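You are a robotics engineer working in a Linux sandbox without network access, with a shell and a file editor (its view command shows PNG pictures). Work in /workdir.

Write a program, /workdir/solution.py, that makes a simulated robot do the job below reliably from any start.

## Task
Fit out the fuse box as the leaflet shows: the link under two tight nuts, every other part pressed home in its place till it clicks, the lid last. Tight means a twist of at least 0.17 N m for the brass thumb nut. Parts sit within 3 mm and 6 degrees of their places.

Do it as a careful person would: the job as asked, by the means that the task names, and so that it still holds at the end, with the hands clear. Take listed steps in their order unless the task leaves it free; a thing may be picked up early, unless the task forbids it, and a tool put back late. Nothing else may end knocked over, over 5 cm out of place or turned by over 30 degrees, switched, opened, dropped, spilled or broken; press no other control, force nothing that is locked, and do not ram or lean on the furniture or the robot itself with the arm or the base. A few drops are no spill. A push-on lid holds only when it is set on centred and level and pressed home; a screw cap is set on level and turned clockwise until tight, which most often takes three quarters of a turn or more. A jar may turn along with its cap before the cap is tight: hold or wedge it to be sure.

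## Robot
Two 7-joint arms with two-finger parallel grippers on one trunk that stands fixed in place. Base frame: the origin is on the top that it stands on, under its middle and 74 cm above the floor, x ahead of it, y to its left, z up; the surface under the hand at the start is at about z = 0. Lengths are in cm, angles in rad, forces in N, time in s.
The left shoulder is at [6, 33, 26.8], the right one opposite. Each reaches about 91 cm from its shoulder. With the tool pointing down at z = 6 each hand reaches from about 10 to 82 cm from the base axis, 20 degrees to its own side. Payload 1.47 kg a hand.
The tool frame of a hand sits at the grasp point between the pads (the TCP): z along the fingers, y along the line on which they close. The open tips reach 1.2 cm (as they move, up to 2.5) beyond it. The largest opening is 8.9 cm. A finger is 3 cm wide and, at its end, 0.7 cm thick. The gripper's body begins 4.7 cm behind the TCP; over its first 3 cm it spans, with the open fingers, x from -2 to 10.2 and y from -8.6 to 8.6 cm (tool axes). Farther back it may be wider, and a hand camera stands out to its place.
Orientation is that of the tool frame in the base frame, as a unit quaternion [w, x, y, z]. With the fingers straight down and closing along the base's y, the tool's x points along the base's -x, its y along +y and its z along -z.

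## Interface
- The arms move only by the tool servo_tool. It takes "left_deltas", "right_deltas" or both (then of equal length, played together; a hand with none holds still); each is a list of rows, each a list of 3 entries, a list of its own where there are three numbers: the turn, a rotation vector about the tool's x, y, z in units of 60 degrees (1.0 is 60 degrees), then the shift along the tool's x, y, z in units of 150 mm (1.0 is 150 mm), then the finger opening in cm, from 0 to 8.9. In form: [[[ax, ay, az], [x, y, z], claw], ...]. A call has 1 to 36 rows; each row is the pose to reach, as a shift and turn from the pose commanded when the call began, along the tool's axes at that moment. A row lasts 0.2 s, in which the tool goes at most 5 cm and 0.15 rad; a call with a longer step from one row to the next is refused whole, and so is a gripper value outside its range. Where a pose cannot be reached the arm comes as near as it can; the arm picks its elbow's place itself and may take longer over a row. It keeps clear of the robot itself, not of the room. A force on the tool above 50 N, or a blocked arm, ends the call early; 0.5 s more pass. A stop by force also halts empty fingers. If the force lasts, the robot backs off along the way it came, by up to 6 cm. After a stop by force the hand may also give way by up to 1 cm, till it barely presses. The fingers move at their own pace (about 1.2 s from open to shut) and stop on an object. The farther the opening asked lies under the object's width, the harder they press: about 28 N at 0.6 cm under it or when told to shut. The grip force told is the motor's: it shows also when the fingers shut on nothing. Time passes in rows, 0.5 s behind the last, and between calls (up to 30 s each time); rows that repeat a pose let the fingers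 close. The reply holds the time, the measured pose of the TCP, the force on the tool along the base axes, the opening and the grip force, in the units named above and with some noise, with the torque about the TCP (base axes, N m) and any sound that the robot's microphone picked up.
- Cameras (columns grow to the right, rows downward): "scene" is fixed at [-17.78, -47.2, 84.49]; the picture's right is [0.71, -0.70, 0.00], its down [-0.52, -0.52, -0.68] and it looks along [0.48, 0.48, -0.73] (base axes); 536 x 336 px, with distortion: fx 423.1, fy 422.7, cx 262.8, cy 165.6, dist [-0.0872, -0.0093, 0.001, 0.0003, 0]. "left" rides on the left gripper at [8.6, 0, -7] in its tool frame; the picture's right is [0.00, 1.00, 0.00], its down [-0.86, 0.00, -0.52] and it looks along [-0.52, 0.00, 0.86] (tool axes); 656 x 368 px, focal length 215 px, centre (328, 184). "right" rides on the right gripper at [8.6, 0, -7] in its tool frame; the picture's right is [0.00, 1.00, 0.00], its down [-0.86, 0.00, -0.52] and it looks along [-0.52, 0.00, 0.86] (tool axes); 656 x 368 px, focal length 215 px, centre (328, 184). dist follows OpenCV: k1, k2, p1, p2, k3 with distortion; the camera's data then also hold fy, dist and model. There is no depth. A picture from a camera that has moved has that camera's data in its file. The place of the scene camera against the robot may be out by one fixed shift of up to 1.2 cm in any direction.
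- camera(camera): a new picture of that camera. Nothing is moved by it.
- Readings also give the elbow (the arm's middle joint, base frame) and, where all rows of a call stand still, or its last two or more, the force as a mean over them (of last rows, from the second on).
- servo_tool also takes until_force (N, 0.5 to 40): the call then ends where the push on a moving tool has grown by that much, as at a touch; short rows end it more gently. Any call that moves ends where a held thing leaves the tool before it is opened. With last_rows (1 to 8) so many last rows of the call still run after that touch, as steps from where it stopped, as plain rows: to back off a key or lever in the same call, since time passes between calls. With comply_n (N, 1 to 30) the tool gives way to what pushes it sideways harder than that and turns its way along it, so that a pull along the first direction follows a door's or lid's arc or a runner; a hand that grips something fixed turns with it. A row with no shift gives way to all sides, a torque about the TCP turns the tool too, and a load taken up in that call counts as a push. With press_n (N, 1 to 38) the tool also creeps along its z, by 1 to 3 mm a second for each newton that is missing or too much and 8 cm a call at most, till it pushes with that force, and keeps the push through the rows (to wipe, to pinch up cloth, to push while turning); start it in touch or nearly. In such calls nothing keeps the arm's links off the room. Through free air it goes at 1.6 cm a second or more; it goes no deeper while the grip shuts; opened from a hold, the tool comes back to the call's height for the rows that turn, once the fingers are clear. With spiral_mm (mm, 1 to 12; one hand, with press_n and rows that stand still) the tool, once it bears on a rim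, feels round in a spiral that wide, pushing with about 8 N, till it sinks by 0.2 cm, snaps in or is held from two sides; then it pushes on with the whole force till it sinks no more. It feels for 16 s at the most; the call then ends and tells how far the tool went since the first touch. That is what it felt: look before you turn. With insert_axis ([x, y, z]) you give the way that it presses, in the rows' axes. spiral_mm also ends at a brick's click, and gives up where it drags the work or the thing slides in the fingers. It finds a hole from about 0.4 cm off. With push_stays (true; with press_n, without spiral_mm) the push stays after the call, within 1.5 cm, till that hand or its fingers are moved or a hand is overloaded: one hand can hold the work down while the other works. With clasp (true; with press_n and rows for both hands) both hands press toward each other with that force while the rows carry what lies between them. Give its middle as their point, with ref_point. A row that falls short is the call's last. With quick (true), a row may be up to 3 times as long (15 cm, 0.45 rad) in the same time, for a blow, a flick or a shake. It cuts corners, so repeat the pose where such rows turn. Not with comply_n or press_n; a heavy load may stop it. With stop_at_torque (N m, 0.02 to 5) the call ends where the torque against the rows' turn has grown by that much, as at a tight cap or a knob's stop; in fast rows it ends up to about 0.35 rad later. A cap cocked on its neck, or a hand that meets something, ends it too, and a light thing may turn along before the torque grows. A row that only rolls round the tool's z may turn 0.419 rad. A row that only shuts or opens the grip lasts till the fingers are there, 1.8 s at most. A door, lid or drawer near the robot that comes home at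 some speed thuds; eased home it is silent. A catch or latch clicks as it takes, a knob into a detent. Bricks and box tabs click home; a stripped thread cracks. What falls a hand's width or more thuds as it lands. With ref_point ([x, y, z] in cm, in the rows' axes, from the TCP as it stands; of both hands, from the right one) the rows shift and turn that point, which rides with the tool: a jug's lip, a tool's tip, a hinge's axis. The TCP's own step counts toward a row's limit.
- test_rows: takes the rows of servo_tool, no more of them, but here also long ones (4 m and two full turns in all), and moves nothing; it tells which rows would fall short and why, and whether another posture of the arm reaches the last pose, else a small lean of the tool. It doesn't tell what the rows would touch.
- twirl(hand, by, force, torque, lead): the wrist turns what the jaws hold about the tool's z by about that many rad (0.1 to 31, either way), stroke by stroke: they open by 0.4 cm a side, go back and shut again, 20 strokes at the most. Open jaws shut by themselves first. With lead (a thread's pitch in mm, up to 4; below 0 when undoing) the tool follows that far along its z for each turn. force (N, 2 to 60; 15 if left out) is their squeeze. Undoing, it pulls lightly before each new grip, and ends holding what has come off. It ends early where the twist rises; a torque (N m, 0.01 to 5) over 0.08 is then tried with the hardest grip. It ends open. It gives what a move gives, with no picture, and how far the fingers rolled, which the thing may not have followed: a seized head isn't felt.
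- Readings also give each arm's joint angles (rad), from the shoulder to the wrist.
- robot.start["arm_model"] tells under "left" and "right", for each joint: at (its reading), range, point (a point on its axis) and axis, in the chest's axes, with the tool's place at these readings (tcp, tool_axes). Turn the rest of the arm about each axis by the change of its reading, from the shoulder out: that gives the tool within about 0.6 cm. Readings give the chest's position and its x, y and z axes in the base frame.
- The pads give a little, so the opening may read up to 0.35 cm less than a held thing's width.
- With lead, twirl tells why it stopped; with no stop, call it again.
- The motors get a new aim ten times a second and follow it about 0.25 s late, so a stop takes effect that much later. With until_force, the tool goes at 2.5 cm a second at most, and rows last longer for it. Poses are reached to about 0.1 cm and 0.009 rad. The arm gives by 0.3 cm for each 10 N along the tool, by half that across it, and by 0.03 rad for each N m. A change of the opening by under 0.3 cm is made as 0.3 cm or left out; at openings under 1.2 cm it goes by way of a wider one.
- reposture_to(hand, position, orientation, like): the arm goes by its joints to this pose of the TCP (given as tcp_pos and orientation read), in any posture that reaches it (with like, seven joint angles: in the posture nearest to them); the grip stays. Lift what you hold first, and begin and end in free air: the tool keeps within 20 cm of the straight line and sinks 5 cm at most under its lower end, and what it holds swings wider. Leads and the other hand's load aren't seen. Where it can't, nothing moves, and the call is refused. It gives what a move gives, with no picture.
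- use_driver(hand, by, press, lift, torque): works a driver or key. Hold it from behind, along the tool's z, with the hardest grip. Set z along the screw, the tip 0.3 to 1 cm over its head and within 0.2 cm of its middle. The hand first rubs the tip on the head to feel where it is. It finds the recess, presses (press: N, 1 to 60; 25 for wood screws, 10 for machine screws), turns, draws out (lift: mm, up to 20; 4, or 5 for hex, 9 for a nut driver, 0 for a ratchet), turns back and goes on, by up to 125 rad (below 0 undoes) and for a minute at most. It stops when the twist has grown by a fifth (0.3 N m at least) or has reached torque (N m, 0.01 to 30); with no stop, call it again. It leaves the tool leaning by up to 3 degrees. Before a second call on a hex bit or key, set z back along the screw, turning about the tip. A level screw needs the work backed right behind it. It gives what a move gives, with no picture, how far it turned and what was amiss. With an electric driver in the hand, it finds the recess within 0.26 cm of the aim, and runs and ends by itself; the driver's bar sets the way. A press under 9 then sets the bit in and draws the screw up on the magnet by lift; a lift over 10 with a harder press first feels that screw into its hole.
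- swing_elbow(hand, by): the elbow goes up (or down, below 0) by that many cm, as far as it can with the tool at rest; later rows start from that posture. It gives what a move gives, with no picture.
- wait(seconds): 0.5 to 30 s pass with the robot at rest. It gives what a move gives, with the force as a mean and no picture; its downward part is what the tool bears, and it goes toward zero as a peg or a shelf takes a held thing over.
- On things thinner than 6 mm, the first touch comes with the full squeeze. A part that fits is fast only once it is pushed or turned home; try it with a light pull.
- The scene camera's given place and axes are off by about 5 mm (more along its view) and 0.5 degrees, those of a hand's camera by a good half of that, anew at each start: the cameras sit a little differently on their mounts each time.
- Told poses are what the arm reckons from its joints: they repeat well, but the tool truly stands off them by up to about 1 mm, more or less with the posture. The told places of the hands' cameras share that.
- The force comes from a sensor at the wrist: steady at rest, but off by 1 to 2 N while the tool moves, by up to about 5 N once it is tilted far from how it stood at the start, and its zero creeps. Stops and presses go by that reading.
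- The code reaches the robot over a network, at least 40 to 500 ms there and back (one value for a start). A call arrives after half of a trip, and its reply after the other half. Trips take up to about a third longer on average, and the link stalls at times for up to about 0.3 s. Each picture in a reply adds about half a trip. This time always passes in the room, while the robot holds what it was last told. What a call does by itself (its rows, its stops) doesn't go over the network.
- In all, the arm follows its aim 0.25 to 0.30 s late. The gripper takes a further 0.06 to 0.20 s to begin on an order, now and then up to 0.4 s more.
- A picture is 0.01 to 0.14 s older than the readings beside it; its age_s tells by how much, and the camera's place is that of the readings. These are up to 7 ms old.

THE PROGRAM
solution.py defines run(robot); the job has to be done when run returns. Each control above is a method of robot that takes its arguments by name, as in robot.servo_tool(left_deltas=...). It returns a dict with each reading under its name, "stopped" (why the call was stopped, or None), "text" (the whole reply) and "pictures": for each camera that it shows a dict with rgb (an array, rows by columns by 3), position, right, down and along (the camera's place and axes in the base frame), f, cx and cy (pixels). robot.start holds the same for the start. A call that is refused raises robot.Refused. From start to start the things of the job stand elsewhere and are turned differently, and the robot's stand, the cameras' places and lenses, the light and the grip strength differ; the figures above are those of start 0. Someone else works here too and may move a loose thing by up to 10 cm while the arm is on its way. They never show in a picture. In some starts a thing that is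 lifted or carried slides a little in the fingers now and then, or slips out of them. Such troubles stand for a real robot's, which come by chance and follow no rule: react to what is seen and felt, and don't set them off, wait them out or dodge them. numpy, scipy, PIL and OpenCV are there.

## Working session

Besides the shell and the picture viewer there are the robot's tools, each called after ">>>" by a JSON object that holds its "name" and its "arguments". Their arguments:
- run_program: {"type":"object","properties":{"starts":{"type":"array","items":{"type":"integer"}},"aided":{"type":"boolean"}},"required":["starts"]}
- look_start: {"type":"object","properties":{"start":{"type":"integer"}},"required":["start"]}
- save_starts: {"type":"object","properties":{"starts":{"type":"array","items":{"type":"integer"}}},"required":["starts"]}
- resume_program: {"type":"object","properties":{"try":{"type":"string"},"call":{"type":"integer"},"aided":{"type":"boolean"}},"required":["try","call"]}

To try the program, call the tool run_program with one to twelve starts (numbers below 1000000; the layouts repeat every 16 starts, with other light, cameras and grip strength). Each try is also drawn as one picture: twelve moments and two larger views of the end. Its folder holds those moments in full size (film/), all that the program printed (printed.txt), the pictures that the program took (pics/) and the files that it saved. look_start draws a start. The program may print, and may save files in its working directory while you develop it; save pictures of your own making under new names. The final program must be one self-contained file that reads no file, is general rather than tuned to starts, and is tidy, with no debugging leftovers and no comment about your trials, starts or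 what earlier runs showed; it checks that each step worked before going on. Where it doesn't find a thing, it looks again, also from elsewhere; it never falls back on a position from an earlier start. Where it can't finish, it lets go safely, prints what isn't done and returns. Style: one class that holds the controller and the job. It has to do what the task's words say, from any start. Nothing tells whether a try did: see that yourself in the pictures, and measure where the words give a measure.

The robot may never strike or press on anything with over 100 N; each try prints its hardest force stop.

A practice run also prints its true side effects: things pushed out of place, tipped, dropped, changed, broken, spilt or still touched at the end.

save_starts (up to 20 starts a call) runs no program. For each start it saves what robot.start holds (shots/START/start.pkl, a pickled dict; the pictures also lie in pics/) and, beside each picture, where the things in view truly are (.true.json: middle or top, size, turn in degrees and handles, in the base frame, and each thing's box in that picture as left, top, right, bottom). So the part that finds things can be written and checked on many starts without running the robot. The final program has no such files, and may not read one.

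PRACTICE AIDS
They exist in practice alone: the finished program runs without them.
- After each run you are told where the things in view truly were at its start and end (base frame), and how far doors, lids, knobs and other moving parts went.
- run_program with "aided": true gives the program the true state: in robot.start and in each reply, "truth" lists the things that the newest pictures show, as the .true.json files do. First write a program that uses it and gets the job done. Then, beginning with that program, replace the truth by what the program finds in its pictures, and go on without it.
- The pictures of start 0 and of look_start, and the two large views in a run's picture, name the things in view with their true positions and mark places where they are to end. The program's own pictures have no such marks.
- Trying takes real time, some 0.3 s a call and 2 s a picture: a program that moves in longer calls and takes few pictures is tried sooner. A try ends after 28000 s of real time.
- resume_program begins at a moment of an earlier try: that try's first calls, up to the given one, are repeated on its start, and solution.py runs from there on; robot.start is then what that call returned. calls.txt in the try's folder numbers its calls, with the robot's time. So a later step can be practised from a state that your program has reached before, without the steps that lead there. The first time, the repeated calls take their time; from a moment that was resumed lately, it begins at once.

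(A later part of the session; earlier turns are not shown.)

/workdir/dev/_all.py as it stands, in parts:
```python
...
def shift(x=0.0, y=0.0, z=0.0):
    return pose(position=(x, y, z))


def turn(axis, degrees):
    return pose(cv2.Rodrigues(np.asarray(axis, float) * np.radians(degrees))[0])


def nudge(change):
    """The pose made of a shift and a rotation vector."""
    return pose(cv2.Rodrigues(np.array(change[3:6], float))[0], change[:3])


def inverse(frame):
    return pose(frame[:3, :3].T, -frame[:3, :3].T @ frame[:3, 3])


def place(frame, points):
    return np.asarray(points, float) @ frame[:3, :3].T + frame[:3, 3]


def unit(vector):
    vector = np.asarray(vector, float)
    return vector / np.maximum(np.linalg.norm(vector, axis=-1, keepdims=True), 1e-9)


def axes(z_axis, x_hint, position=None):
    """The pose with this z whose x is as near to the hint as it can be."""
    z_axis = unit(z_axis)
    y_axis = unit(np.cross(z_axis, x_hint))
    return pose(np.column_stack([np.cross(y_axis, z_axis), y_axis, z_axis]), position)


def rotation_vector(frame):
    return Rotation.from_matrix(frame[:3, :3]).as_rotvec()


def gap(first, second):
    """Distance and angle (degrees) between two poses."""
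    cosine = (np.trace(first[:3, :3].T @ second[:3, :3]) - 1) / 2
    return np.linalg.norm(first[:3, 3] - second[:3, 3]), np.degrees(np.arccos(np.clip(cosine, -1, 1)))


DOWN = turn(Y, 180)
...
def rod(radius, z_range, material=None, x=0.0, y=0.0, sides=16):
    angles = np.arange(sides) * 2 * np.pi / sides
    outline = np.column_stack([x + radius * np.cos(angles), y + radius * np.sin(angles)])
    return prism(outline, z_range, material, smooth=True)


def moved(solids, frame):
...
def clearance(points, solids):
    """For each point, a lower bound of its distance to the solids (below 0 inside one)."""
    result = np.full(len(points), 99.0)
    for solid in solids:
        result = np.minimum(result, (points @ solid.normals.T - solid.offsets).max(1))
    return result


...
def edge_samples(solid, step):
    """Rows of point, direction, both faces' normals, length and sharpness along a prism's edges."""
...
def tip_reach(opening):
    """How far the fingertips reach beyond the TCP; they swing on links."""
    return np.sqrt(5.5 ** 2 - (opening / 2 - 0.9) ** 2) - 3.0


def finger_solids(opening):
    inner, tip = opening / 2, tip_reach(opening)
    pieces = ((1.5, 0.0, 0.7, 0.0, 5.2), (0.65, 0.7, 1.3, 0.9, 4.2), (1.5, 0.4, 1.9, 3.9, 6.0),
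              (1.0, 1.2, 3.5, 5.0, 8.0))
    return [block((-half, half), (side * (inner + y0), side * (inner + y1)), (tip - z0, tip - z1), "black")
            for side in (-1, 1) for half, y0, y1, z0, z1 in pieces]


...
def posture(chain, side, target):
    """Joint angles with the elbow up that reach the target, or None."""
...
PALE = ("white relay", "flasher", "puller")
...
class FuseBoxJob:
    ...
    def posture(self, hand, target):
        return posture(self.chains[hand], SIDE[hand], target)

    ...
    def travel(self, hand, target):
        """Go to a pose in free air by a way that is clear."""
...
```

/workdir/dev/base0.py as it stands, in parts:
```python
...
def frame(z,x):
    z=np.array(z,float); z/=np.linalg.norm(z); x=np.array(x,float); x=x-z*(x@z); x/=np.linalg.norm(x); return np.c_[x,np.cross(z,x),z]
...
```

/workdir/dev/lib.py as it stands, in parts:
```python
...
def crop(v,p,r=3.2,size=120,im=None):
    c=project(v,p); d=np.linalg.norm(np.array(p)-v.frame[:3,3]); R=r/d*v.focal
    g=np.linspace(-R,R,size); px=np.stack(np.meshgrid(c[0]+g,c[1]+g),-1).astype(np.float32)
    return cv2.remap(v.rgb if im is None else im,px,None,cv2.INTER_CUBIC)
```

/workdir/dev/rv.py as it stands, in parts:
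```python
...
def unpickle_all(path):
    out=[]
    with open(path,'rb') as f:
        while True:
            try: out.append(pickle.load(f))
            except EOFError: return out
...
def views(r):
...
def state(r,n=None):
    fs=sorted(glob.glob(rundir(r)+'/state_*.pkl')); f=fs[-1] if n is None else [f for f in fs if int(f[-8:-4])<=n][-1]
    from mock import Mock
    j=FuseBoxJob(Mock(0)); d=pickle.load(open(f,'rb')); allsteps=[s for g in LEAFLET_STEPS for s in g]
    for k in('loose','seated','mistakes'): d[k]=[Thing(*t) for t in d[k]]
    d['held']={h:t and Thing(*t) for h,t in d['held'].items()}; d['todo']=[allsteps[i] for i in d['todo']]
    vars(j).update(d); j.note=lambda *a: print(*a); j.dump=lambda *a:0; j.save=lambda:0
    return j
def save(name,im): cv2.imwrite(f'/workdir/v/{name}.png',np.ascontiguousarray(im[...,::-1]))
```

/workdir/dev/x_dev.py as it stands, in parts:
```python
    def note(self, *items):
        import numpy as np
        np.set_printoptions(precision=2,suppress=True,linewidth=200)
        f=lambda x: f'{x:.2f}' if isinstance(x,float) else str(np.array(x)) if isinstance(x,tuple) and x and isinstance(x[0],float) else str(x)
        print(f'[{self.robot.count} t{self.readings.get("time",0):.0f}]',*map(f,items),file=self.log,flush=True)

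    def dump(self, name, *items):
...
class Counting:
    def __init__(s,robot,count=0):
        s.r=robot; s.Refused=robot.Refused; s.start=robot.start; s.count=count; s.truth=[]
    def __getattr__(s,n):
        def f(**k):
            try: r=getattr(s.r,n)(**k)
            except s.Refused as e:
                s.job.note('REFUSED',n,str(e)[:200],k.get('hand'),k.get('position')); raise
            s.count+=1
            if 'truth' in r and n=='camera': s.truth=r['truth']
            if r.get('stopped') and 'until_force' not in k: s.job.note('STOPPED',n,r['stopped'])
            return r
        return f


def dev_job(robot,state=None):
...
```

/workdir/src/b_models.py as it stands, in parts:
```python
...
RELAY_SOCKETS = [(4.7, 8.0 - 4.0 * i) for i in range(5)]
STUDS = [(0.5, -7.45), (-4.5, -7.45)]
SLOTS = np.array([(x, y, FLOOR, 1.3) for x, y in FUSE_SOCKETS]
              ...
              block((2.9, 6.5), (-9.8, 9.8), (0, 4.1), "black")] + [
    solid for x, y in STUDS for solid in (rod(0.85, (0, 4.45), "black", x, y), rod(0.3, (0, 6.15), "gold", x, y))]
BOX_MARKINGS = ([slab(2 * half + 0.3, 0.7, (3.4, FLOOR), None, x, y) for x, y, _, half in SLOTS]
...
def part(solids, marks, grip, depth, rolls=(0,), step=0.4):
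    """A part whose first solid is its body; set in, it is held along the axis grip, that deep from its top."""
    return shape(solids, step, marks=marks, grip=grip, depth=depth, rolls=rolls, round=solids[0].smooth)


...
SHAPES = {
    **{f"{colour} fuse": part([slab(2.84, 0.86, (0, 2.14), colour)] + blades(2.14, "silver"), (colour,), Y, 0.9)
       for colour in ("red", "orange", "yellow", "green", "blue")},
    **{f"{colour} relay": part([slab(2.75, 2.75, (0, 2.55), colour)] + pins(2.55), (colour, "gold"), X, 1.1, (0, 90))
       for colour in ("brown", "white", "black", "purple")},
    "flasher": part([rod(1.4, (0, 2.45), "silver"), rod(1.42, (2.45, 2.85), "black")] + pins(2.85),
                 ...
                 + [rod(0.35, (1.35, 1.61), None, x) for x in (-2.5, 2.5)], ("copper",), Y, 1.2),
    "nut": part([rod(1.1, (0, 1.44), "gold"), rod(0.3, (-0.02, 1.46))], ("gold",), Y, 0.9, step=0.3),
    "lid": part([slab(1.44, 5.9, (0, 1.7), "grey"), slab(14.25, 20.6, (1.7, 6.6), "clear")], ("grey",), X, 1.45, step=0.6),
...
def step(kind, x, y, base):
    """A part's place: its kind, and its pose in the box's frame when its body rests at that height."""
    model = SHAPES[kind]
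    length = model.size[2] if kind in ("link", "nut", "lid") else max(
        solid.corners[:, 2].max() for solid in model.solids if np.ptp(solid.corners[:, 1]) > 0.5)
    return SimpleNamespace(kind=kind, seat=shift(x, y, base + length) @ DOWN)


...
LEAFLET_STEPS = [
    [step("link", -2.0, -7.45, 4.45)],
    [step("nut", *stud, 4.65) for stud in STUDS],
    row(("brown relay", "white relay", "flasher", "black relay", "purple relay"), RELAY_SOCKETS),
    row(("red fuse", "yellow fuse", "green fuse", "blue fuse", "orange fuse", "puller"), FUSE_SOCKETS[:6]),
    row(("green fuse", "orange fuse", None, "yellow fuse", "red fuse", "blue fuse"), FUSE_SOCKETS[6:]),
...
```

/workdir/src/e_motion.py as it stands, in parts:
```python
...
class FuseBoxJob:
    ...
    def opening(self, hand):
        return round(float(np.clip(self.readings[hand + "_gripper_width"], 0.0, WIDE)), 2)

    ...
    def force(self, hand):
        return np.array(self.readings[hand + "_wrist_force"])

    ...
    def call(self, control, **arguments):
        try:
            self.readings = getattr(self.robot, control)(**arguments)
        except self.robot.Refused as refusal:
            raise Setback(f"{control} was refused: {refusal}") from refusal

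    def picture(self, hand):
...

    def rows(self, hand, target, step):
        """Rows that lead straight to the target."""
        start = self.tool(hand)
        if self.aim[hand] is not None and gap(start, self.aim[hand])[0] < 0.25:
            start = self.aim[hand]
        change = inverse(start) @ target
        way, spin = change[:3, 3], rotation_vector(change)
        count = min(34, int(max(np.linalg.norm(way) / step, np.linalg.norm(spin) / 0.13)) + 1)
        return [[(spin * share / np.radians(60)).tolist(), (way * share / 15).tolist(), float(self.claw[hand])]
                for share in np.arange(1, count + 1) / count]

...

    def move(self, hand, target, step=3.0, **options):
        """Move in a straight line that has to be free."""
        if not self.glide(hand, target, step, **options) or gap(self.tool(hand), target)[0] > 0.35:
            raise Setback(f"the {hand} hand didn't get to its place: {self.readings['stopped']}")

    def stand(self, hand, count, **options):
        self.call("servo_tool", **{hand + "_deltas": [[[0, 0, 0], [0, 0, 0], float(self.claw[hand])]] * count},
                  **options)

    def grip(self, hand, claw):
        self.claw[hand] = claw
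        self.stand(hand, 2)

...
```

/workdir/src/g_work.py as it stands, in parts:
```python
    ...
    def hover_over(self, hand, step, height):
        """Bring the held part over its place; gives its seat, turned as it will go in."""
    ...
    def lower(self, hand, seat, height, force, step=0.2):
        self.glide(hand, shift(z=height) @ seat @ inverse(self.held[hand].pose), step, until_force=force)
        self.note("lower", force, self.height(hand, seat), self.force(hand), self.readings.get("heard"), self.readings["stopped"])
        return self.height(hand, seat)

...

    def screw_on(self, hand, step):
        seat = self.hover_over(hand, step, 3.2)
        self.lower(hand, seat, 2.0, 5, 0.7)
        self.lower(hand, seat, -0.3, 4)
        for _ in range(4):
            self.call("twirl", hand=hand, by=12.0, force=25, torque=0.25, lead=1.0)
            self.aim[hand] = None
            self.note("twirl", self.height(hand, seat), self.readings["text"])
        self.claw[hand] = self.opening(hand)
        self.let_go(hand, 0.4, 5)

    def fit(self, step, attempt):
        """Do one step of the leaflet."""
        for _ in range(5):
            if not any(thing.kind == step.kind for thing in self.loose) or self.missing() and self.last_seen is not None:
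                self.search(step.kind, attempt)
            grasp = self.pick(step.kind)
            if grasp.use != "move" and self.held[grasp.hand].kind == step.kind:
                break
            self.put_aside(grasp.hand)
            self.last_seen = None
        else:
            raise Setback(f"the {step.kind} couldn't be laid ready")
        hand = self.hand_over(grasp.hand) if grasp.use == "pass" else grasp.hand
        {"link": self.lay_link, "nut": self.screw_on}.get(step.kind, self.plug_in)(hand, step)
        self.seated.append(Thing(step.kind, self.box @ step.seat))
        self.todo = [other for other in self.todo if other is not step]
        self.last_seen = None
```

View /workdir/v/a.png

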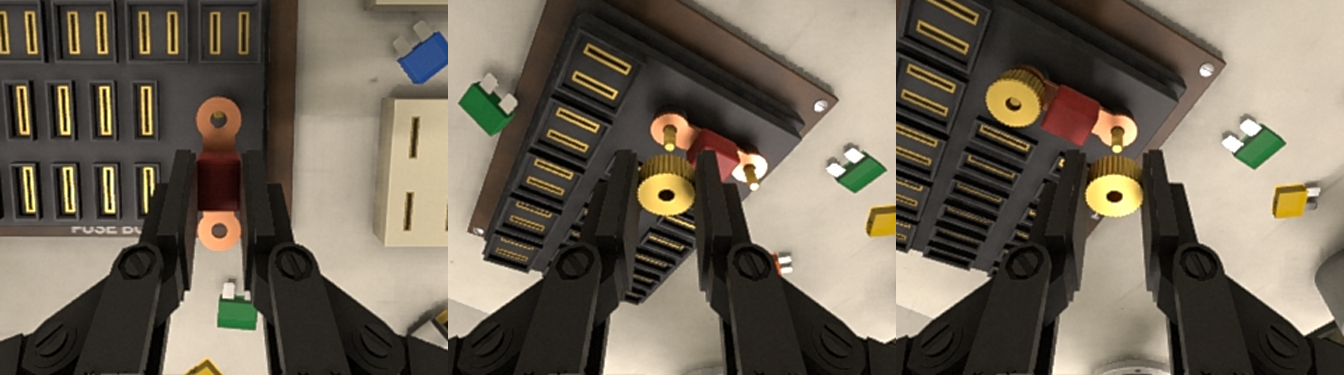

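```bash
cd /workdir && cat > /tmp/a.py <<'E'
from rv import *
V=views('014')
for t in V[-1].truth:
    if 'nut' in t['name'] or 'link' in t['name']: print(t)
j=state('014'); print(j.box[:3,3], [ (t.kind,t.middle) for t in j.loose if t.kind in PALE+('red fuse',)])
v=V[-1]; ims=[crop(v,place(j.box,(-1,-7.45,5.3)),3.6,420)]
for v in V:
    if v.n in(54,73): 
        p={54:(18.3,30.5,.8),73:(29.8,21.4,.8)}[v.n]; ims.append(crop(v,np.array(p),3.6 if v.n==54 else 2.2,420))
save('a',np.hstack(ims))
E
./py /tmp/a.py
```

```text
{'name': 'copper link', 'centre': [32.9, -4.5, 5.4], 'size': [1.9, 6.9, 1.6], 'yaw': 90.0, 'tilt': 0, 'foot_top_z': [4.6, 6.2]}
{'name': 'brass thumb nut', 'centre': [35.4, -4.4, 5.7], 'size': [2.3, 2.2, 1.5], 'yaw': 63.0, 'tilt': 0, 'foot_top_z': [5.0, 6.5]}
{'name': 'brass thumb nut', 'centre': [30.5, -4.5, 8.6], 'size': [2.3, 2.2, 1.5], 'yaw': -59.0, 'tilt': 1, 'foot_top_z': [7.9, 9.4]}
[35.012  2.98   0.04 ] [('red fuse', array([ 37.556, -31.278,   0.43 ])), ('white relay', array([49.008, -8.028,  1.375])), ('flasher', array([ 18.296, -20.461,   1.42 ]))]
```

View /workdir/v/a.png

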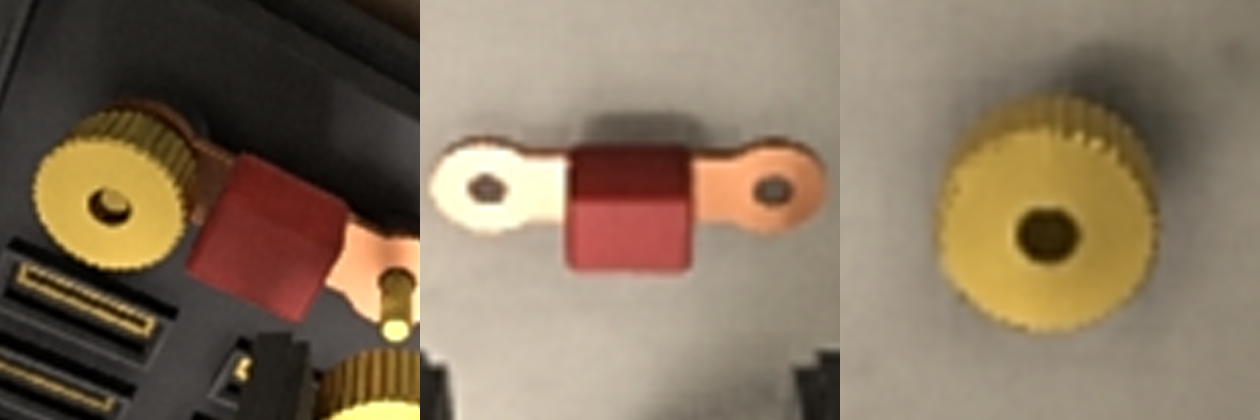

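```bash
cd /workdir && ls runs/014_start0/*.pkl && python3 - <<'E'
def sub(f,a,b,n=1):
    s=open(f).read(); assert a in s,(f,a); open(f,'w').write(s.replace(a,b) if n==0 else s.replace(a,b,n))
s=open('src/e_motion.py').read()
old=s[s.index('    def rows(self'):s.index('    def move(self')]
new='''    def commanded(self, hand):
        """The pose from which the next rows count."""
        tool, aim = self.tool(hand), self.aim[hand]
        return aim if aim is not None and gap(tool, aim)[0] < 0.25 else tool

    def follow(self, hand, path, **options):
        """Move through a list of poses; tells whether the move ran to its end."""
        back = inverse(self.commanded(hand))
        rows = [[(rotation_vector(back @ frame) / np.radians(60)).tolist(), (place(back, frame[:3, 3]) / 15).tolist(),
                 float(self.claw[hand])] for frame in path]
        self.call("servo_tool", **{hand + "_deltas": rows}, **options)
        whole = not self.readings["stopped"]
        self.aim[hand] = path[-1] if whole else None
        return whole

    def glide(self, hand, target, step=3.0, **options):
        """Move in a straight line; tells whether the move ran to its end."""
        start = self.commanded(hand)
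        change = inverse(start) @ target
        change = np.r_[change[:3, 3], rotation_vector(change)]
        count = min(34, int(max(np.linalg.norm(change[:3]) / step, np.linalg.norm(change[3:]) / 0.13)) + 1)
        return self.follow(hand, [start @ nudge(change * i / count) for i in range(1, count + 1)], **options)

'''
open('src/e_motion.py','w').write(s.replace(old,new))
sub('src/b_models.py','rod(0.85, (0, 4.45)','rod(0.85, (0, 4.55)')
sub('src/b_models.py','step("link", -2.0, -7.45, 4.45)','step("link", -2.0, -7.45, 4.55)')
sub('src/b_models.py','step("nut", *stud, 4.65)','step("nut", *stud, 4.75)')
E
cat > /tmp/a.py <<'E'
from rv import *
link=moved(SHAPES['link'].solids,LEAFLET_STEPS[0][0].seat)
for off in (0.8,1.0,1.15):
  for op in (2.2,2.8,3.2):
    r=[]
    for a in range(20,60,5):
        T=shift(*STUDS[0],5.3+tip_reach(op))@turn(Z,a)@shift(off,0,0)@DOWN
        pts=np.vstack([edge_samples(s,0.1)[:,:3] for s in finger_solids(op)])
        d=min(clearance(place(T,pts),link[:1]).min(),clearance(place(inverse(T),edge_samples(SHAPES['link'].solids[0],.1)[:,:3]@LEAFLET_STEPS[0][0].seat[:3,:3].T+LEAFLET_STEPS[0][0].seat[:3,3]),finger_solids(op)).min())
        r.append(d)
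    print(off,op,np.array(r))
E
./py /tmp/a.py
cat > dev/x_run.py <<'E'


def run(robot):
    j=dev_job(robot,'/workdir/runs/014_start0/state_0092.pkl')
    h='left'
    def P(a,z=5.4): return j.box@shift(*STUDS[0],z+2.49)@turn(Z,a)@shift(1.0,0,0)@DOWN
    def tw():
        M=np.array(j.readings[h+'_moment']); F=j.force(h); r=(j.tool(h)[:3,3]-place(j.box,(*STUDS[0],0)))/100
        return M[2],(M+np.cross(r,F))[2]
    j.claw[h]=3.0; j.stand(h,1)
    j.move(h,P(0,10)); j.move(h,P(0,7)); j.move(h,P(0),0.4,until_force=5)
    for k in range(9):
        j.move(h,P(36)); j.grip(h,1.0); j.note('grip',j.opening(h),j.force(h),tw())
        ok=j.follow(h,[P(a,5.4-(36-a)/360*.2) for a in np.linspace(36,-36,25)[1:]],stop_at_torque=0.08)
        j.note('turn',ok,j.force(h),tw(),j.readings['stopped'],j.readings.get('heard'))
        if not ok:
            R=inverse(j.box)@j.tool(h); a0=np.degrees(np.arctan2(-R[1,0],-R[0,0]))
            for a in np.arange(a0-2,max(-38,a0-30),-2):
                j.follow(h,[P(a)]*3); j.note('  slow',a,j.force(h),tw(),j.readings.get('heard'))
                if abs(tw()[1])>0.45: break
            if abs(tw()[1])>0.2: break
        j.grip(h,3.0)
    j.grip(h,3.0); j.move(h,shift(z=5)@j.tool(h)); j.picture(h); j.note([t for t in j.robot.truth if 'nut' in t['name']])
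E
./mk dev/x_dev.py dev/x_run.py
```

```text
runs/014_start0/held_0065.pkl
runs/014_start0/held_0084.pkl
runs/014_start0/held_0108.pkl
runs/014_start0/state_0051.pkl
runs/014_start0/state_0069.pkl
runs/014_start0/state_0092.pkl
runs/014_start0/state_0116.pkl
runs/014_start0/views.pkl
0.8 2.2 [ 0.296  0.203  0.119  0.    -0.136 -0.209 -0.264 -0.391]
0.8 2.8 [ 0.296  0.203  0.119  0.    -0.136 -0.24  -0.323 -0.385]
0.8 3.2 [ 0.372  0.255  0.139  0.043 -0.074 -0.178 -0.264 -0.385]
1.0 2.2 [ 0.45   0.343  0.242  0.151  0.064 -0.076 -0.175 -0.256]
1.0 2.8 [ 0.45   0.343  0.242  0.151  0.064 -0.076 -0.219 -0.316]
1.0 3.2 [ 0.482  0.389  0.286  0.174  0.054 -0.04  -0.135 -0.256]
1.15 2.2 [ 0.581  0.478  0.372  0.274  0.186  0.069 -0.069 -0.153]
1.15 2.8 [ 0.581  0.478  0.372  0.274  0.186  0.069 -0.069 -0.215]
1.15 3.2 [ 0.574  0.457  0.361  0.26   0.153  0.069 -0.057 -0.133]
1736 solution.py
```

>>> {"name": "resume_program", "arguments": {"try": "014_start0", "call": 92, "aided": true}}

```text
start 0: the program crashed; ended at 383 s after 21 calls; force stops 0; side effects: fb nut1 is still touched; picture: runs/015_start0/film.png
truly, at the start (base frame, cm): copper link middle [18.3, 30.5, 0.8], turned -32.0 degrees; brass thumb nut middle [29.8, 21.4, 0.8], turned -161.0 degrees; brass thumb nut middle [26.3, 45.8, 0.8], turned -143.0 degrees; brown relay middle [36.9, -38.3, 1.4], turned -52.0 degrees; white relay middle [49.0, -8.0, 1.4], turned -95.0 degrees; round flasher middle [18.2, -20.5, 1.4], turned -172.0 degrees; black relay middle [53.7, -25.0, 1.4], turned -124.0 degrees; purple relay middle [51.0, 4.8, 1.4], turned -80.0 degrees; red fuse middle [37.5, -31.3, 0.5], turned 98.0 degrees; yellow fuse middle [15.6, -12.3, 0.5], turned -18.0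 degrees; green fuse middle [20.5, -5.8, 0.5], turned -5.0 degrees; blue fuse middle [49.7, -15.7, 0.5], turned 91.0 degrees; orange fuse middle [17.8, 6.5, 0.5], turned -134.0 degrees; green fuse middle [44.9, 1.6, 1.0], turned 0.0 degrees; yellow fuse middle [13.6, -3.4, 0.5], turned -142.0 degrees; red fuse middle [62.9, -24.5, 0.5], turned -133.0 degrees
truly, at the end (base frame, cm): copper link middle [32.8, -4.4, 5.4], turned 90.0 degrees; brass thumb nut middle [35.4, -4.4, 5.9], turned 111.0 degrees; brass thumb nut middle [26.3, 45.8, 0.8], turned -143.0 degrees; brown relay middle [36.9, -38.3, 1.4], turned -52.0 degrees; white relay middle [49.0, -8.0, 1.4], turned -95.0 degrees; black relay middle [53.7, -25.0, 1.4], turned -124.0 degrees; purple relay middle [51.0, 4.8, 1.4], turned -80.0 degrees; red fuse middle [37.5, -31.3, 0.5], turned 98.0 degrees; green fuse middle [20.5, -5.8, 0.5], turned -5.0 degrees; blue fuse middle [49.7, -15.7, 0.5], turned 91.0 degrees; orange fuse middle [17.8, 6.5, 0.5], turned -134.0 degrees; green fuse middle [44.9, 1.6, 1.0], turned 0.0 degrees; orange fuse middle [19.8, -42.1, 0.5], turned 125.0 degrees; blue fuse middle [39.0, -17.9, 0.5], turned 39.0 degrees; fuse puller middle [28.4, -31.0, 2.7], turned -90.0 degrees; fuse box lid middle [43.2, 38.7, 3.4], turned 75.0 degrees
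Traceback (most recent call last):
  File "solution.py", line 1726, in run
    j.move(h,P(36)); j.grip(h,1.0); j.note('grip',j.opening(h),j.force(h),tw())
    ~~~~~~^^^^^^^^^
  File "solution.py", line 1141, in move
    raise Setback(f"the {hand} hand didn't get to its place: {self.readings['stopped']}")
<run_path>.Setback: the left hand didn't get to its place: None
```

```bash
cd /workdir && cat runs/015*/log.txt | cut -c1-400
```

```text
[98 t333] grip 2.24 [-2.2  3.1  0.7] [-0.01  0.03]
[99 t339] turn True [-2.2  4.4  0.5] [-0.01  0.01] None None
[102 t346] grip 2.20 [-1.4  2.   0.3] [-0.02  0.  ]
[103 t352] turn True [-3.   5.   2.4] [0.01 0.03] None None
[106 t359] grip 2.20 [-1.7  3.1  1.4] [-0.01  0.02]
[107 t365] turn True [-1.9  4.9  2.5] [-0.01  0.01] None None
[110 t372] grip 2.20 [-1.7  2.8  0.5] [0.   0.03]
[111 t378] turn True [-4.8  4.7 -1.8] [0.01 0.02] None None
```

```bash
cd /workdir && python3 - <<'E'
s=open('dev/x_dev.py').read()
s=s.replace('''            s.count+=1
''','''            s.count+=1
            import pickle; pickle.dump((s.count,n,k,{a:b for a,b in r.items() if a not in('pictures','truth')},dict(s.job.aim),dict(s.job.bias)),s.cf); s.cf.flush()
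''')
s=s.replace("s.truth=[]","s.truth=[]; s.cf=open('calls.pkl','wb')")
open('dev/x_dev.py','w').write(s)
s=open('dev/x_run.py').read()
s=s.replace("j.move(h,P(36)); j.grip(h,1.0);","j.glide(h,P(36)); j.note('at',(inverse(P(36))@j.tool(h))[:3,3],np.degrees(rotation_vector(inverse(P(36))@j.tool(h))),j.force(h)); j.grip(h,1.0);").replace("range(9)","range(16)")
s=s.replace("j.note('turn',ok,","j.note('turn',ok,(inverse(P(-36))@j.tool(h))[:3,3],")
open('dev/x_run.py','w').write(s)
E
./mk dev/x_dev.py dev/x_run.py
```

```text
1737 solution.py
```

>>> {"name": "resume_program", "arguments": {"try": "014_start0", "call": 92, "aided": true}}

```text
start 0: the program ran to its end; ended at 555 s after 85 calls; force stops 0; side effects: none; picture: runs/016_start0/film.png
truly, at the start (base frame, cm): copper link middle [18.3, 30.5, 0.8], turned -32.0 degrees; brass thumb nut middle [29.8, 21.4, 0.8], turned -161.0 degrees; brass thumb nut middle [26.3, 45.8, 0.8], turned -143.0 degrees; brown relay middle [36.9, -38.3, 1.4], turned -52.0 degrees; white relay middle [49.0, -8.0, 1.4], turned -95.0 degrees; round flasher middle [18.2, -20.5, 1.4], turned -172.0 degrees; black relay middle [53.7, -25.0, 1.4], turned -124.0 degrees; purple relay middle [51.0, 4.8, 1.4], turned -80.0 degrees; red fuse middle [37.5, -31.3, 0.5], turned 98.0 degrees; yellow fuse middle [15.6, -12.3, 0.5], turned -18.0 degrees; green fuse middle [20.5, -5.8, 0.5], turned -5.0 degrees; blue fuse middle [49.7, -15.7, 0.5], turned 91.0 degrees; orange fuse middle [17.8, 6.5, 0.5], turned -134.0 degrees; green fuse middle [44.9, 1.6, 1.0], turned 0.0 degrees; yellow fuse middle [13.6, -3.4, 0.5], turned -142.0 degrees; red fuse middle [62.9, -24.5, 0.5], turned -133.0 degrees
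truly, at the end (base frame, cm): copper link middle [32.8, -4.4, 5.4], turned 90.0 degrees; brass thumb nut middle [35.4, -4.4, 5.6], turned 5.0 degrees; brass thumb nut middle [26.3, 45.8, 0.8], turned -143.0 degrees; brown relay middle [36.9, -38.3, 1.4], turned -52.0 degrees; white relay middle [49.0, -8.0, 1.4], turned -95.0 degrees; black relay middle [53.7, -25.0, 1.4], turned -124.0 degrees; purple relay middle [51.0, 4.8, 1.4], turned -80.0 degrees; red fuse middle [37.5, -31.3, 0.5], turned 98.0 degrees; green fuse middle [20.5, -5.8, 0.5], turned -5.0 degrees; blue fuse middle [49.7, -15.7, 0.5], turned 91.0 degrees; orange fuse middle [17.8, 6.5, 0.5], turned -134.0 degrees; green fuse middle [44.9, 1.6, 1.0], turned 0.0 degrees; orange fuse middle [19.8, -42.1, 0.5], turned 125.0 degrees; blue fuse middle [39.0, -17.9, 0.5], turned 39.0 degrees; fuse puller middle [28.4, -31.0, 2.7], turned -90.0 degrees; fuse box lid middle [43.2, 38.7, 3.4], turned 75.0 degrees
```

```bash
cd /workdir && cat runs/016*/log.txt | cut -c1-400
```

```text
[97 t331] at [-0.04  0.02  0.08] [-0.25  0.04  0.05] [ 0.2 -0.1  0.1]
[98 t333] grip 2.24 [-1.8  2.5  0.7] [0.   0.03]
[99 t339] turn True [0.11 0.02 0.15] [-2.3  3.3  0.2] [0.02 0.03] None None
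[101 t344] at [-0.07 -0.02  0.08] [0.   0.   0.16] [0.  0.1 0.2]
[102 t345] grip 2.20 [-2.   2.9  1.1] [-0.01  0.03]
[103 t351] turn True [0.09 0.01 0.19] [-2.1  2.3  0.2] [0.03 0.04] None None
[105 t356] at [0.02 0.08 0.05] [-0.11 -0.04 -0.06] [ 0.1 -0.1  0. ]
[106 t358] grip 2.20 [-1.5  2.4  0.7] [0.01 0.04]
[107 t364] turn True [0.13 0.01 0.09] [-2.3  2.1  1.1] [0.01 0.01] None None
[109 t368] at [-0.    0.05  0.12] [-0.07  0.22 -0.06] [ 0.2  0.1 -0.1]
[110 t370] grip 2.20 [-1.4  2.6  0.7] [0.   0.03]
[111 t376] turn True [ 0.15 -0.01  0.17] [-3.9  2.4  0. ] [0.02 0.02] None None
[113 t381] at [0.01 0.07 0.08] [-0.11 -0.04  0.05] [0.  0.  0.2]
[114 t383] grip 2.20 [-1.7  2.7  1.4] [0.   0.03]
[115 t389] turn True [0.11 0.01 0.11] [-2.2  3.4  1.3] [0.   0.01] None None
[117 t394] at [ 0.01 -0.03  0.08] [-0.04  0.11  0.05] [ 0.   0.3 -0.1]
[118 t396] grip 2.20 [-2.   3.3  1.3] [-0.02  0.02]
[119 t401] turn True [0.13 0.01 0.15] [-3.4  2.3  1. ] [0.01 0.01] None None
[121 t406] at [0.04 0.05 0.11] [-0.11 -0.04  0.16] [ 0.1  0.  -0.1]
[122 t408] grip 2.20 [-1.7  2.8  1. ] [0.   0.03]
[123 t414] turn True [0.13 0.01 0.16] [-2.5  1.9  0. ] [0.04 0.04] None None
[125 t419] at [-0.07  0.01  0.04] [ 0.11  0.04 -0.17] [0.  0.1 0.1]
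[126 t420] grip 2.20 [-1.8  2.6  1.4] [-0.01  0.02]
[127 t426] turn True [ 0.11 -0.01  0.08] [-2.   3.2  1.6] [0.02 0.03] None None
[129 t431] at [-0.02  0.04  0.02] [ 0.04 -0.11 -0.2 ] [0.1 0.  0.1]
[130 t433] grip 2.20 [-1.6  2.6  1. ] [-0.01  0.02]
[131 t439] turn True [0.1  0.   0.07] [-2.7  2.4  0.9] [0.04 0.04] None None
[133 t444] at [-0.03  0.04  0.07] [ 0.04 -0.11  0.05] [0.1 0.  0.1]
[134 t446] grip 2.20 [-2.   2.9  1.2] [-0.02  0.02]
[135 t451] turn True [ 0.11 -0.01  0.12] [-2.4  3.4  1. ] [0.02 0.03] None None
[137 t457] at [-0.04  0.    0.06] [-0.04  0.11 -0.2 ] [-0.1  0.   0.2]
[138 t458] grip 2.20 [-2.   2.9  1.6] [-0.02  0.02]
[139 t464] turn True [0.14 0.01 0.09] [-3.1  2.3  1.4] [0.04 0.04] None None
[141 t469] at [-0.04  0.06  0.09] [-0.22 -0.07  0.05] [ 0.  -0.1  0. ]
[142 t471] grip 2.20 [-2.2  3.1  1.4] [-0.03  0.01]
[143 t477] turn True [0.12 0.02 0.1 ] [-2.3  2.8  1.1] [0.01 0.02] None None
[145 t482] at [-0.05  0.05  0.05] [-0.04  0.11 -0.06] [0.1 0.1 0. ]
[146 t483] grip 2.20 [-1.6  2.7  0.9] [-0.02  0.01]
[147 t489] turn True [0.11 0.02 0.13] [-1.9  3.6  1.4] [0.01 0.03] None None
[149 t495] at [0.02 0.02 0.08] [-0.11 -0.04  0.05] [ 0.1 -0.2  0.1]
[150 t497] grip 2.20 [-1.9  3.   1.3] [-0.03  0.  ]
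[151 t502] turn True [0.13 0.01 0.12] [-2.2  1.6  1.5] [0.02 0.02] None None
[153 t507] at [-0.04  0.05  0.09] [0.   0.   0.16] [ 0.3  0.2 -0.1]
[154 t509] grip 2.20 [-0.3  2.8  0.1] [-0.03 -0.01]
[155 t515] turn True [ 0.09 -0.    0.17] [-2.1  2.9  0. ] [0.03 0.04] None None
[157 t520] at [-0.01  0.02  0.07] [-0.04  0.11 -0.06] [0.1 0.3 0.3]
[158 t522] grip 2.20 [-2.3  2.9  1. ] [-0.01  0.03]
[159 t522] STOPPED servo_tool stopped in row 6 (left hand): the torque grew by the amount asked; the commanded pose is now the measured one
[159 t525] turn False [0.61 0.86 0.14] [-0.2  1.1  0.4] [-0.08 -0.07] stopped in row 6 (left hand): the torque grew by the amount asked; the commanded pose is now the measured one None
[160 t526]   slow 19.51 [-1.7  2.4  0. ] [0.05 0.08] None
[161 t528]   slow 17.51 [-2.4  2.6  0. ] [0.05 0.08] None
[162 t530]   slow 15.51 [-2.7  2.9  0.4] [0.07 0.11] None
[163 t531]   slow 13.51 [-1.9  1.8  0.1] [0.09 0.11] None
[164 t533]   slow 11.51 [-2.8  2.7 -0.1] [0.14 0.17] None
[165 t535]   slow 9.51 [-4.3  4.5  0. ] [0.15 0.2 ] None
[166 t536]   slow 7.51 [-3.4  3.  -0.1] [0.13 0.16] None
[167 t538]   slow 5.51 [-2.2  1.   0. ] [0.16 0.17] None
[168 t540]   slow 3.51 [-3.   2.   0.2] [0.15 0.17] None
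[169 t541]   slow 1.51 [-2.2  1.3  0.1] [0.25 0.27] None
[170 t543]   slow -0.49 [-2.5  1.8  0.2] [0.25 0.27] None
[171 t544]   slow -2.49 [-2.2  1.9  0.2] [0.23 0.25] None
[172 t546]   slow -4.49 [-2.9  2.4  0.2] [0.16 0.19] None
[173 t549]   slow -6.49 [ 0.9 -1.4 -2. ] [0.03 0.02] None
[177 t554] [{'name': 'brass thumb nut', 'centre': [35.4, -4.4, 5.6], 'size': [2.3, 2.2, 1.5], 'yaw': 5.0, 'tilt': 0, 'foot_top_z': [4.9, 6.4]}, {'name': 'brass thumb nut', 'centre': [26.3, 45.8, 0.8], 'size': [2.3, 2.2, 1.5], 'yaw': -143.0, 'tilt': 0, 'foot_top_z': [0.0, 1.5]}]
```

```bash
cd /workdir && cat > /tmp/a.py <<'E'
from rv import *
C=unpickle_all('runs/016_start0/calls.pkl')
print([k for k in C[70][3].keys()])
for n,name,k,r,aim,b in C:
    if 158<=n<=175: print(n,r['left_tcp_pos'],r['left_gripper_width'],r['left_gripper_force'],r['left_moment'],r['left_wrist_force'],r.get('left_mean force'),r['text'].split('chest axes')[1][55:])
E
./py /tmp/a.py
```

```text
['stopped', 'text', 'time', 'left_tcp_pos', 'left_orientation', 'left_wrist_force', 'left_mean force', 'left_moment', 'left_gripper_width', 'left_gripper_force', 'left_joint angles', 'left_elbow', 'right_tcp_pos', 'right_orientation', 'right_wrist_force', 'right_mean force', 'right_moment', 'right_gripper_width', 'right_gripper_force', 'right_joint angles', 'right_elbow', "left joints allow a turn about the tool's z of", 'chest position', 'chest axes']
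158 [36.24, -3.81, 7.86] 2.2 27.9 [0.05, -0.02, -0.01] [-2.3, 2.9, 1.0] [-1.61, 2.28, 0.9] 
159 [36.35, -4.06, 7.81] 2.2 28.1 [-0.02, 0.0, -0.08] [-0.2, 1.1, 0.4] None topped in row 6 (left hand): the torque grew by the amount asked; the commanded pose is now the measured one
160 [36.36, -4.08, 7.81] 2.2 28.1 [-0.09, 0.05, 0.05] [-1.7, 2.4, 0.0] [-2.32, 2.9, -0.05] 
161 [36.39, -4.09, 7.82] 2.2 28.3 [0.05, 0.09, 0.05] [-2.4, 2.6, 0.0] [-2.17, 2.22, 0.1] 
162 [36.4, -4.12, 7.82] 2.2 28.2 [0.15, 0.07, 0.07] [-2.7, 2.9, 0.4] [-2.17, 2.11, -0.12] 
163 [36.41, -4.16, 7.84] 2.2 27.9 [0.09, 0.03, 0.09] [-1.9, 1.8, 0.1] [-2.09, 1.92, 0.07] 
164 [36.42, -4.2, 7.84] 2.2 28.5 [-0.06, 0.1, 0.14] [-2.8, 2.7, -0.1] [-3.21, 2.86, 0.08] 
165 [36.4, -4.25, 7.82] 2.2 28.3 [0.05, 0.05, 0.15] [-4.3, 4.5, 0.0] [-3.73, 3.15, -0.06] 
166 [36.42, -4.29, 7.82] 2.2 28.1 [-0.13, 0.06, 0.13] [-3.4, 3.0, -0.1] [-3.65, 2.81, -0.06] 
167 [36.43, -4.32, 7.85] 2.2 28.0 [0.05, 0.06, 0.16] [-2.2, 1.0, 0.0] [-2.47, 1.58, -0.01] 
168 [36.45, -4.36, 7.85] 2.2 28.4 [0.01, 0.01, 0.15] [-3.0, 2.0, 0.2] [-2.64, 1.58, 0.15] 
169 [36.44, -4.37, 7.84] 2.24 28.0 [-0.04, 0.04, 0.25] [-2.2, 1.3, 0.1] [-2.56, 1.32, 0.1] 
170 [36.47, -4.41, 7.84] 2.24 27.9 [-0.04, 0.03, 0.25] [-2.5, 1.8, 0.2] [-2.6, 1.83, 0.19] 
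171 [36.53, -4.47, 7.84] 2.24 28.1 [0.01, -0.01, 0.23] [-2.2, 1.9, 0.2] [-2.13, 1.41, 0.22] 
172 [36.56, -4.51, 7.84] 2.28 28.2 [0.08, -0.03, 0.16] [-2.9, 2.4, 0.2] [-2.4, 1.53, 0.14] 
173 [36.54, -4.53, 7.84] 2.28 27.8 [-0.04, -0.02, 0.03] [0.9, -1.4, -2.0] [0.1, -0.54, -0.37] 1.0]]
174 [36.55, -4.52, 7.92] 2.96 0.1 [-0.01, 0.02, 0.01] [0.2, 0.0, 0.0] [0.14, -0.03, -0.67] 
175 [36.55, -4.52, 7.94] 2.96 0.1 [0.02, 0.01, 0.02] [0.1, -0.1, 0.0] [0.15, 0.04, 0.1] 
```

```bash
cd /workdir && python3 - <<'E'
def sub(f,a,b,n=1):
    s=open(f).read(); assert a in s,(f,a); open(f,'w').write(s.replace(a,b) if n==0 else s.replace(a,b,n))
sub('src/b_models.py','STUDS = [(0.5, -7.45), (-4.5, -7.45)]','STUDS = [(0.42, -7.38), (-4.58, -7.38)]')
sub('src/b_models.py','step("link", -2.0, -7.45, 4.55)','step("link", *np.mean(STUDS, axis=0), 4.6)')
sub('src/b_models.py','step("nut", *stud, 4.75)','step("nut", *stud, 4.9)')
sub('src/b_models.py','rod(0.85, (0, 4.55)','rod(0.85, (0, 4.6)')
sub('src/b_models.py','''part([rod(1.1, (0, 1.44), "gold"), rod(0.3, (-0.02, 1.46))]''','''part([rod(1.12, (0, 1.48), "gold"), rod(0.3, (-0.02, 1.5))]''')
s=open('src/g_work.py').read()
old=s[s.index('    def screw_on'):s.index('    def fit(self')]
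new='''    def screw_on(self, hand, step):
        seat = self.hover_over(hand, step, 3.0)
        self.lower(hand, seat, 1.8, 5, 0.7)
        self.lower(hand, seat, 0.3, 4)
        self.held[hand] = None
        for angle, lead in ((12.0, 1.25), (12.0, 0.1), (12.0, 0.1)):
            self.call("twirl", hand=hand, by=angle, force=20, torque=0.08, lead=lead)
            self.aim[hand] = None
            self.claw[hand] = self.opening(hand)
            self.picture(hand)
            self.note("twirl", self.tool(hand)[:3, 3], self.readings["stopped"], self.readings["text"][-60:], self.robot.near(seat))
            self.move(hand, shift(*seat[:2, 3], seat[2, 3] + 2.52) @ axes(-Z, self.tool(hand)[:3, 0]))
        self.move(hand, shift(z=2) @ self.tool(hand))
        self.tighten(hand, seat[:3, 3])

    def tighten(self, hand, top):
        """Turn a nut home in short strokes, with the pads set off so that they miss the link's body."""
        away = unit(top - place(self.box, (*np.mean(STUDS, axis=0), top[2])))
        frames = [axes(-Z, sign * away, top + away) for sign in (1, -1)]
        start = min(frames, key=lambda frame: abs(self.posture(hand, shift(z=2) @ frame)[6]))

        def at(angle, height):
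            return shift(*top) @ turn(Z, angle) @ shift(*-top) @ shift(z=height + tip_reach(2.2)) @ start

        self.claw[hand] = 3.1
        self.travel(hand, at(0, 4.0))
        self.move(hand, at(0, 1.5))
        self.move(hand, at(0, -1.0), 0.4, until_force=5)
        torques = [0.15, 0.2, 0.2, 0.25, 0.3, 0.35, 0.45]
        for _ in range(40):
            self.move(hand, at(34, -1.0))
            self.grip(hand, 1.0)
            whole = self.follow(hand, [at(angle, -1.0) for angle in np.linspace(34, -34, 18)[1:]], stop_at_torque=torques[0])
            self.picture(hand)
            self.note("stroke", torques[0], whole, gap(self.tool(hand), at(34, -1))[1], self.opening(hand), self.force(hand), self.readings[hand + "_moment"], self.readings.get("heard"), self.robot.near(shift(*top)))
            self.grip(hand, 3.1)
            if not whole or len(torques) < 7:
                torques.pop(0)
                if not torques:
                    break
        self.move(hand, at(0, 1.5))
        self.grip(hand, 0.0)
        self.glide(hand, at(0, -0.5), 0.15, until_force=4)
        self.note("top", self.tool(hand)[2, 3] - tip_reach(0), top)
        self.move(hand, at(0, 5))

'''
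open('src/g_work.py','w').write(s.replace(old,new))
s=open('dev/x_dev.py').read()
s=s.replace("    def __getattr__(s,n):","""    def near(s,T):
        t=min(s.truth,key=lambda t:np.linalg.norm(np.array(t['centre'])-T[:3,3]),default=None)
        return t and (t['name'],t['centre'],t['yaw'],t['tilt'])
    def __getattr__(s,n):""")
open('dev/x_dev.py','w').write(s)
E
cat > dev/x_run.py <<'E'


def run(robot):
    j=dev_job(robot,'/workdir/runs/014_start0/state_0069.pkl')
    j.fit(j.todo[0],0); j.save()
E
./mk dev/x_dev.py dev/x_run.py
```

```text
1757 solution.py
```

>>> {"name": "resume_program", "arguments": {"try": "014_start0", "call": 69, "aided": true}}

```text
start 0: the program ran to its end; ended at 592 s after 134 calls; force stops 0; side effects: none; picture: runs/017_start0/film.png
truly, at the start (base frame, cm): copper link middle [18.3, 30.5, 0.8], turned -32.0 degrees; brass thumb nut middle [29.8, 21.4, 0.8], turned -161.0 degrees; brass thumb nut middle [26.3, 45.8, 0.8], turned -143.0 degrees; brown relay middle [36.9, -38.3, 1.4], turned -52.0 degrees; white relay middle [49.0, -8.0, 1.4], turned -95.0 degrees; round flasher middle [18.2, -20.5, 1.4], turned -172.0 degrees; black relay middle [53.7, -25.0, 1.4], turned -124.0 degrees; purple relay middle [51.0, 4.8, 1.4], turned -80.0 degrees; red fuse middle [37.5, -31.3, 0.5], turned 98.0 degrees; yellow fuse middle [15.6, -12.3, 0.5], turned -18.0 degrees; green fuse middle [20.5, -5.8, 0.5], turned -5.0 degrees; blue fuse middle [49.7, -15.7, 0.5], turned 91.0 degrees; orange fuse middle [17.8, 6.5, 0.5], turned -134.0 degrees; green fuse middle [44.9, 1.6, 1.0], turned 0.0 degrees; yellow fuse middle [13.6, -3.4, 0.5], turned -142.0 degrees; red fuse middle [62.9, -24.5, 0.5], turned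 -133.0 degrees
truly, at the end (base frame, cm): copper link middle [33.0, -4.3, 5.4], turned 90.0 degrees; brass thumb nut middle [35.4, -4.4, 5.6], turned 98.0 degrees; brass thumb nut middle [26.3, 45.8, 0.8], turned -143.0 degrees; brown relay middle [36.9, -38.3, 1.4], turned -52.0 degrees; white relay middle [49.0, -8.0, 1.4], turned -95.0 degrees; round flasher middle [18.2, -20.5, 1.4], turned -172.0 degrees; black relay middle [53.7, -25.0, 1.4], turned -124.0 degrees; purple relay middle [51.0, 4.8, 1.4], turned -80.0 degrees; red fuse middle [37.5, -31.3, 0.5], turned 98.0 degrees; yellow fuse middle [15.6, -12.3, 0.5], turned -18.0 degrees; green fuse middle [20.5, -5.8, 0.5], turned -5.0 degrees; blue fuse middle [49.7, -15.7, 0.5], turned 91.0 degrees; orange fuse middle [17.8, 6.5, 0.5], turned -134.0 degrees; green fuse middle [44.9, 1.6, 1.0], turned 0.0 degrees; orange fuse middle [19.8, -42.1, 0.5], turned 125.0 degrees; blue fuse middle [39.0, -17.9, 0.5], turned 39.0 degrees
```

```bash
cd /workdir && cat runs/017*/log.txt | cut -c1-300
```

```text
[75 t194] review nut nut 0.23 0.26 [29.85 21.41  0.76] [ 0.  0. -1.]
[77 t199] review nut nut 0.22 0.22 [29.84 21.42  0.76] [ 0.  0. -1.]
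[79 t204] review nut nut 0.20 0.10 [29.84 21.41  0.76] [-0.  0. -1.]
[79 t204] grasp nut left set 0.19 3.44 [29.84 21.41  3.1 ] [-0. -0. -1.]
[83 t216] closed 2.28 [0.1 0.2 0. ] 27.60
[88 t224] held nut ['left'] 28.14 23.44 [0.27 0.99] [-0.75  0.    0.62] [ 0.   -7.44  0.  ]
[89 t226] lower 5 1.83 [ 0.2  0.  -0.3] None None
[90 t229] lower 4 0.65 [0.2 0.2 0.5] None stopped in row 8 (left hand): the force on the tool changed by as much as was asked; the commanded pose now lies on the row's line, as far along as the tool got
[92 t301] twirl [35.32 -4.33  8.69] None 0, 0.0], [0.0, 0.0, 1.0]]
fingers rolled: 11.641
strokes: 10 ('brass thumb nut', [35.4, -4.4, 6.1], -133.0, 0)
[95 t353] twirl [35.43 -4.35  8.89] None .0, 0.0], [0.0, 0.0, 1.0]]
fingers rolled: 12.008
strokes: 5 ('brass thumb nut', [35.4, -4.4, 5.9], -95.0, 0)
[97 t355] STOPPED twirl the jaws are shut, and hold nothing
[98 t358] twirl [35.45 -4.34  9.07] the jaws are shut, and hold nothing  0.0
strokes: 0
stopped: the jaws are shut, and hold nothing ('brass thumb nut', [35.4, -4.4, 5.9], -95.0, 0)
[108 t380] stroke 0.15 True 67.88 2.28 [0.7 1.4 0. ] [0.01, 0.02, 0.01] None ('brass thumb nut', [35.4, -4.4, 5.9], -163.0, 0)
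[113 t392] stroke 0.15 True 68.13 2.28 [-3.2  2.3  1. ] [-0.03, 0.0, 0.04] None ('brass thumb nut', [35.4, -4.4, 5.9], 129.0, 0)
[118 t404] stroke 0.15 True 67.88 2.28 [1.1 1.  0.1] [-0.04, -0.03, -0.03] None ('brass thumb nut', [35.4, -4.4, 5.8], 62.0, 0)
[123 t415] stroke 0.15 True 68.24 2.20 [0.6 0.3 0. ] [0.04, 0.03, 0.02] None ('brass thumb nut', [35.4, -4.4, 5.8], -1.0, 0)
[128 t428] stroke 0.15 True 68.24 2.20 [ 1.4 -0.9  0. ] [-0.05, 0.01, 0.04] None ('brass thumb nut', [35.4, -4.4, 5.8], -69.0, 0)
[133 t441] stroke 0.15 True 68.24 2.24 [-1.   3.5  0.9] [0.01, 0.01, 0.01] None ('brass thumb nut', [35.4, -4.4, 5.8], -139.0, 0)
[138 t453] stroke 0.15 True 67.88 2.24 [-2.3  2.9  1. ] [0.03, 0.01, 0.02] None ('brass thumb nut', [35.4, -4.4, 5.8], 152.0, 0)
[143 t465] stroke 0.15 True 68.24 2.28 [ 1.   2.5 -0.3] [-0.03, -0.04, 0.01] None ('brass thumb nut', [35.4, -4.4, 5.7], 84.0, 0)
[148 t477] stroke 0.15 True 68.02 2.28 [-2.1  2.8  0.9] [0.02, 0.01, 0.02] None ('brass thumb nut', [35.4, -4.4, 5.7], 16.0, 0)
[153 t489] stroke 0.15 True 67.88 2.28 [-1.1  3.1  0.2] [-0.02, 0.06, -0.01] None ('brass thumb nut', [35.4, -4.4, 5.7], -52.0, 0)
[158 t501] stroke 0.15 True 68.02 2.28 [-0.8  3.8  0.5] [-0.01, 0.01, 0.01] None ('brass thumb nut', [35.4, -4.4, 5.7], -120.0, 0)
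[163 t513] stroke 0.15 True 67.99 2.28 [-0.3  3.   0.5] [0.0, 0.07, 0.01] None ('brass thumb nut', [35.4, -4.4, 5.7], 172.0, 0)
[167 t520] STOPPED servo_tool stopped in row 17 (left hand): the torque grew by the amount asked; the commanded pose is now the measured one
[168 t526] stroke 0.15 False 67.77 2.20 [1.1 1.3 0.2] [0.03, 0.0, -0.01] None ('brass thumb nut', [35.4, -4.4, 5.6], 111.0, 0)
[172 t533] STOPPED servo_tool stopped in row 3 (left hand): the torque grew by the amount asked; the commanded pose is now the measured one
[173 t535] stroke 0.20 False 3.78 2.20 [0.2 2.  0.2] [0.04, 0.02, -0.1] None ('brass thumb nut', [35.4, -4.4, 5.6], 104.0, 0)
[177 t540] STOPPED servo_tool stopped in row 3 (left hand): the torque grew by the amount asked; the commanded pose is now the measured one
[178 t542] stroke 0.20 False 3.67 2.20 [-0.4  1.2  0.2] [0.02, -0.02, -0.16] None ('brass thumb nut', [35.4, -4.4, 5.6], 103.0, 0)
[182 t548] STOPPED servo_tool stopped in row 3 (left hand): the torque grew by the amount asked; the commanded pose is now the measured one
[183 t549] stroke 0.25 False 5.67 2.20 [-0.1  1.5 -0.1] [-0.02, 0.02, -0.1] None ('brass thumb nut', [35.4, -4.4, 5.6], 102.0, 0)
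[187 t555] STOPPED servo_tool stopped in row 4 (left hand): the torque grew by the amount asked; the commanded pose is now the measured one
[188 t557] stroke 0.30 False 7.12 2.20 [-0.2  0.8  0.1] [-0.03, 0.01, -0.1] None ('brass thumb nut', [35.4, -4.4, 5.6], 100.0, 0)
[192 t563] STOPPED servo_tool stopped in row 14 (left hand): the torque grew by the amount asked; the commanded pose is now the measured one
[193 t567] stroke 0.35 False 47.49 2.24 [1.  1.2 0. ] [-0.01, 0.03, 0.04] None ('brass thumb nut', [35.4, -4.4, 5.6], 99.0, 0)
[198 t580] stroke 0.45 True 67.88 2.28 [0.5 1.  0.1] [-0.01, 0.05, 0.06] None ('brass thumb nut', [35.4, -4.4, 5.6], 98.0, 0)
[202 t590] top 6.41 [35.44 -4.4   6.46]
```

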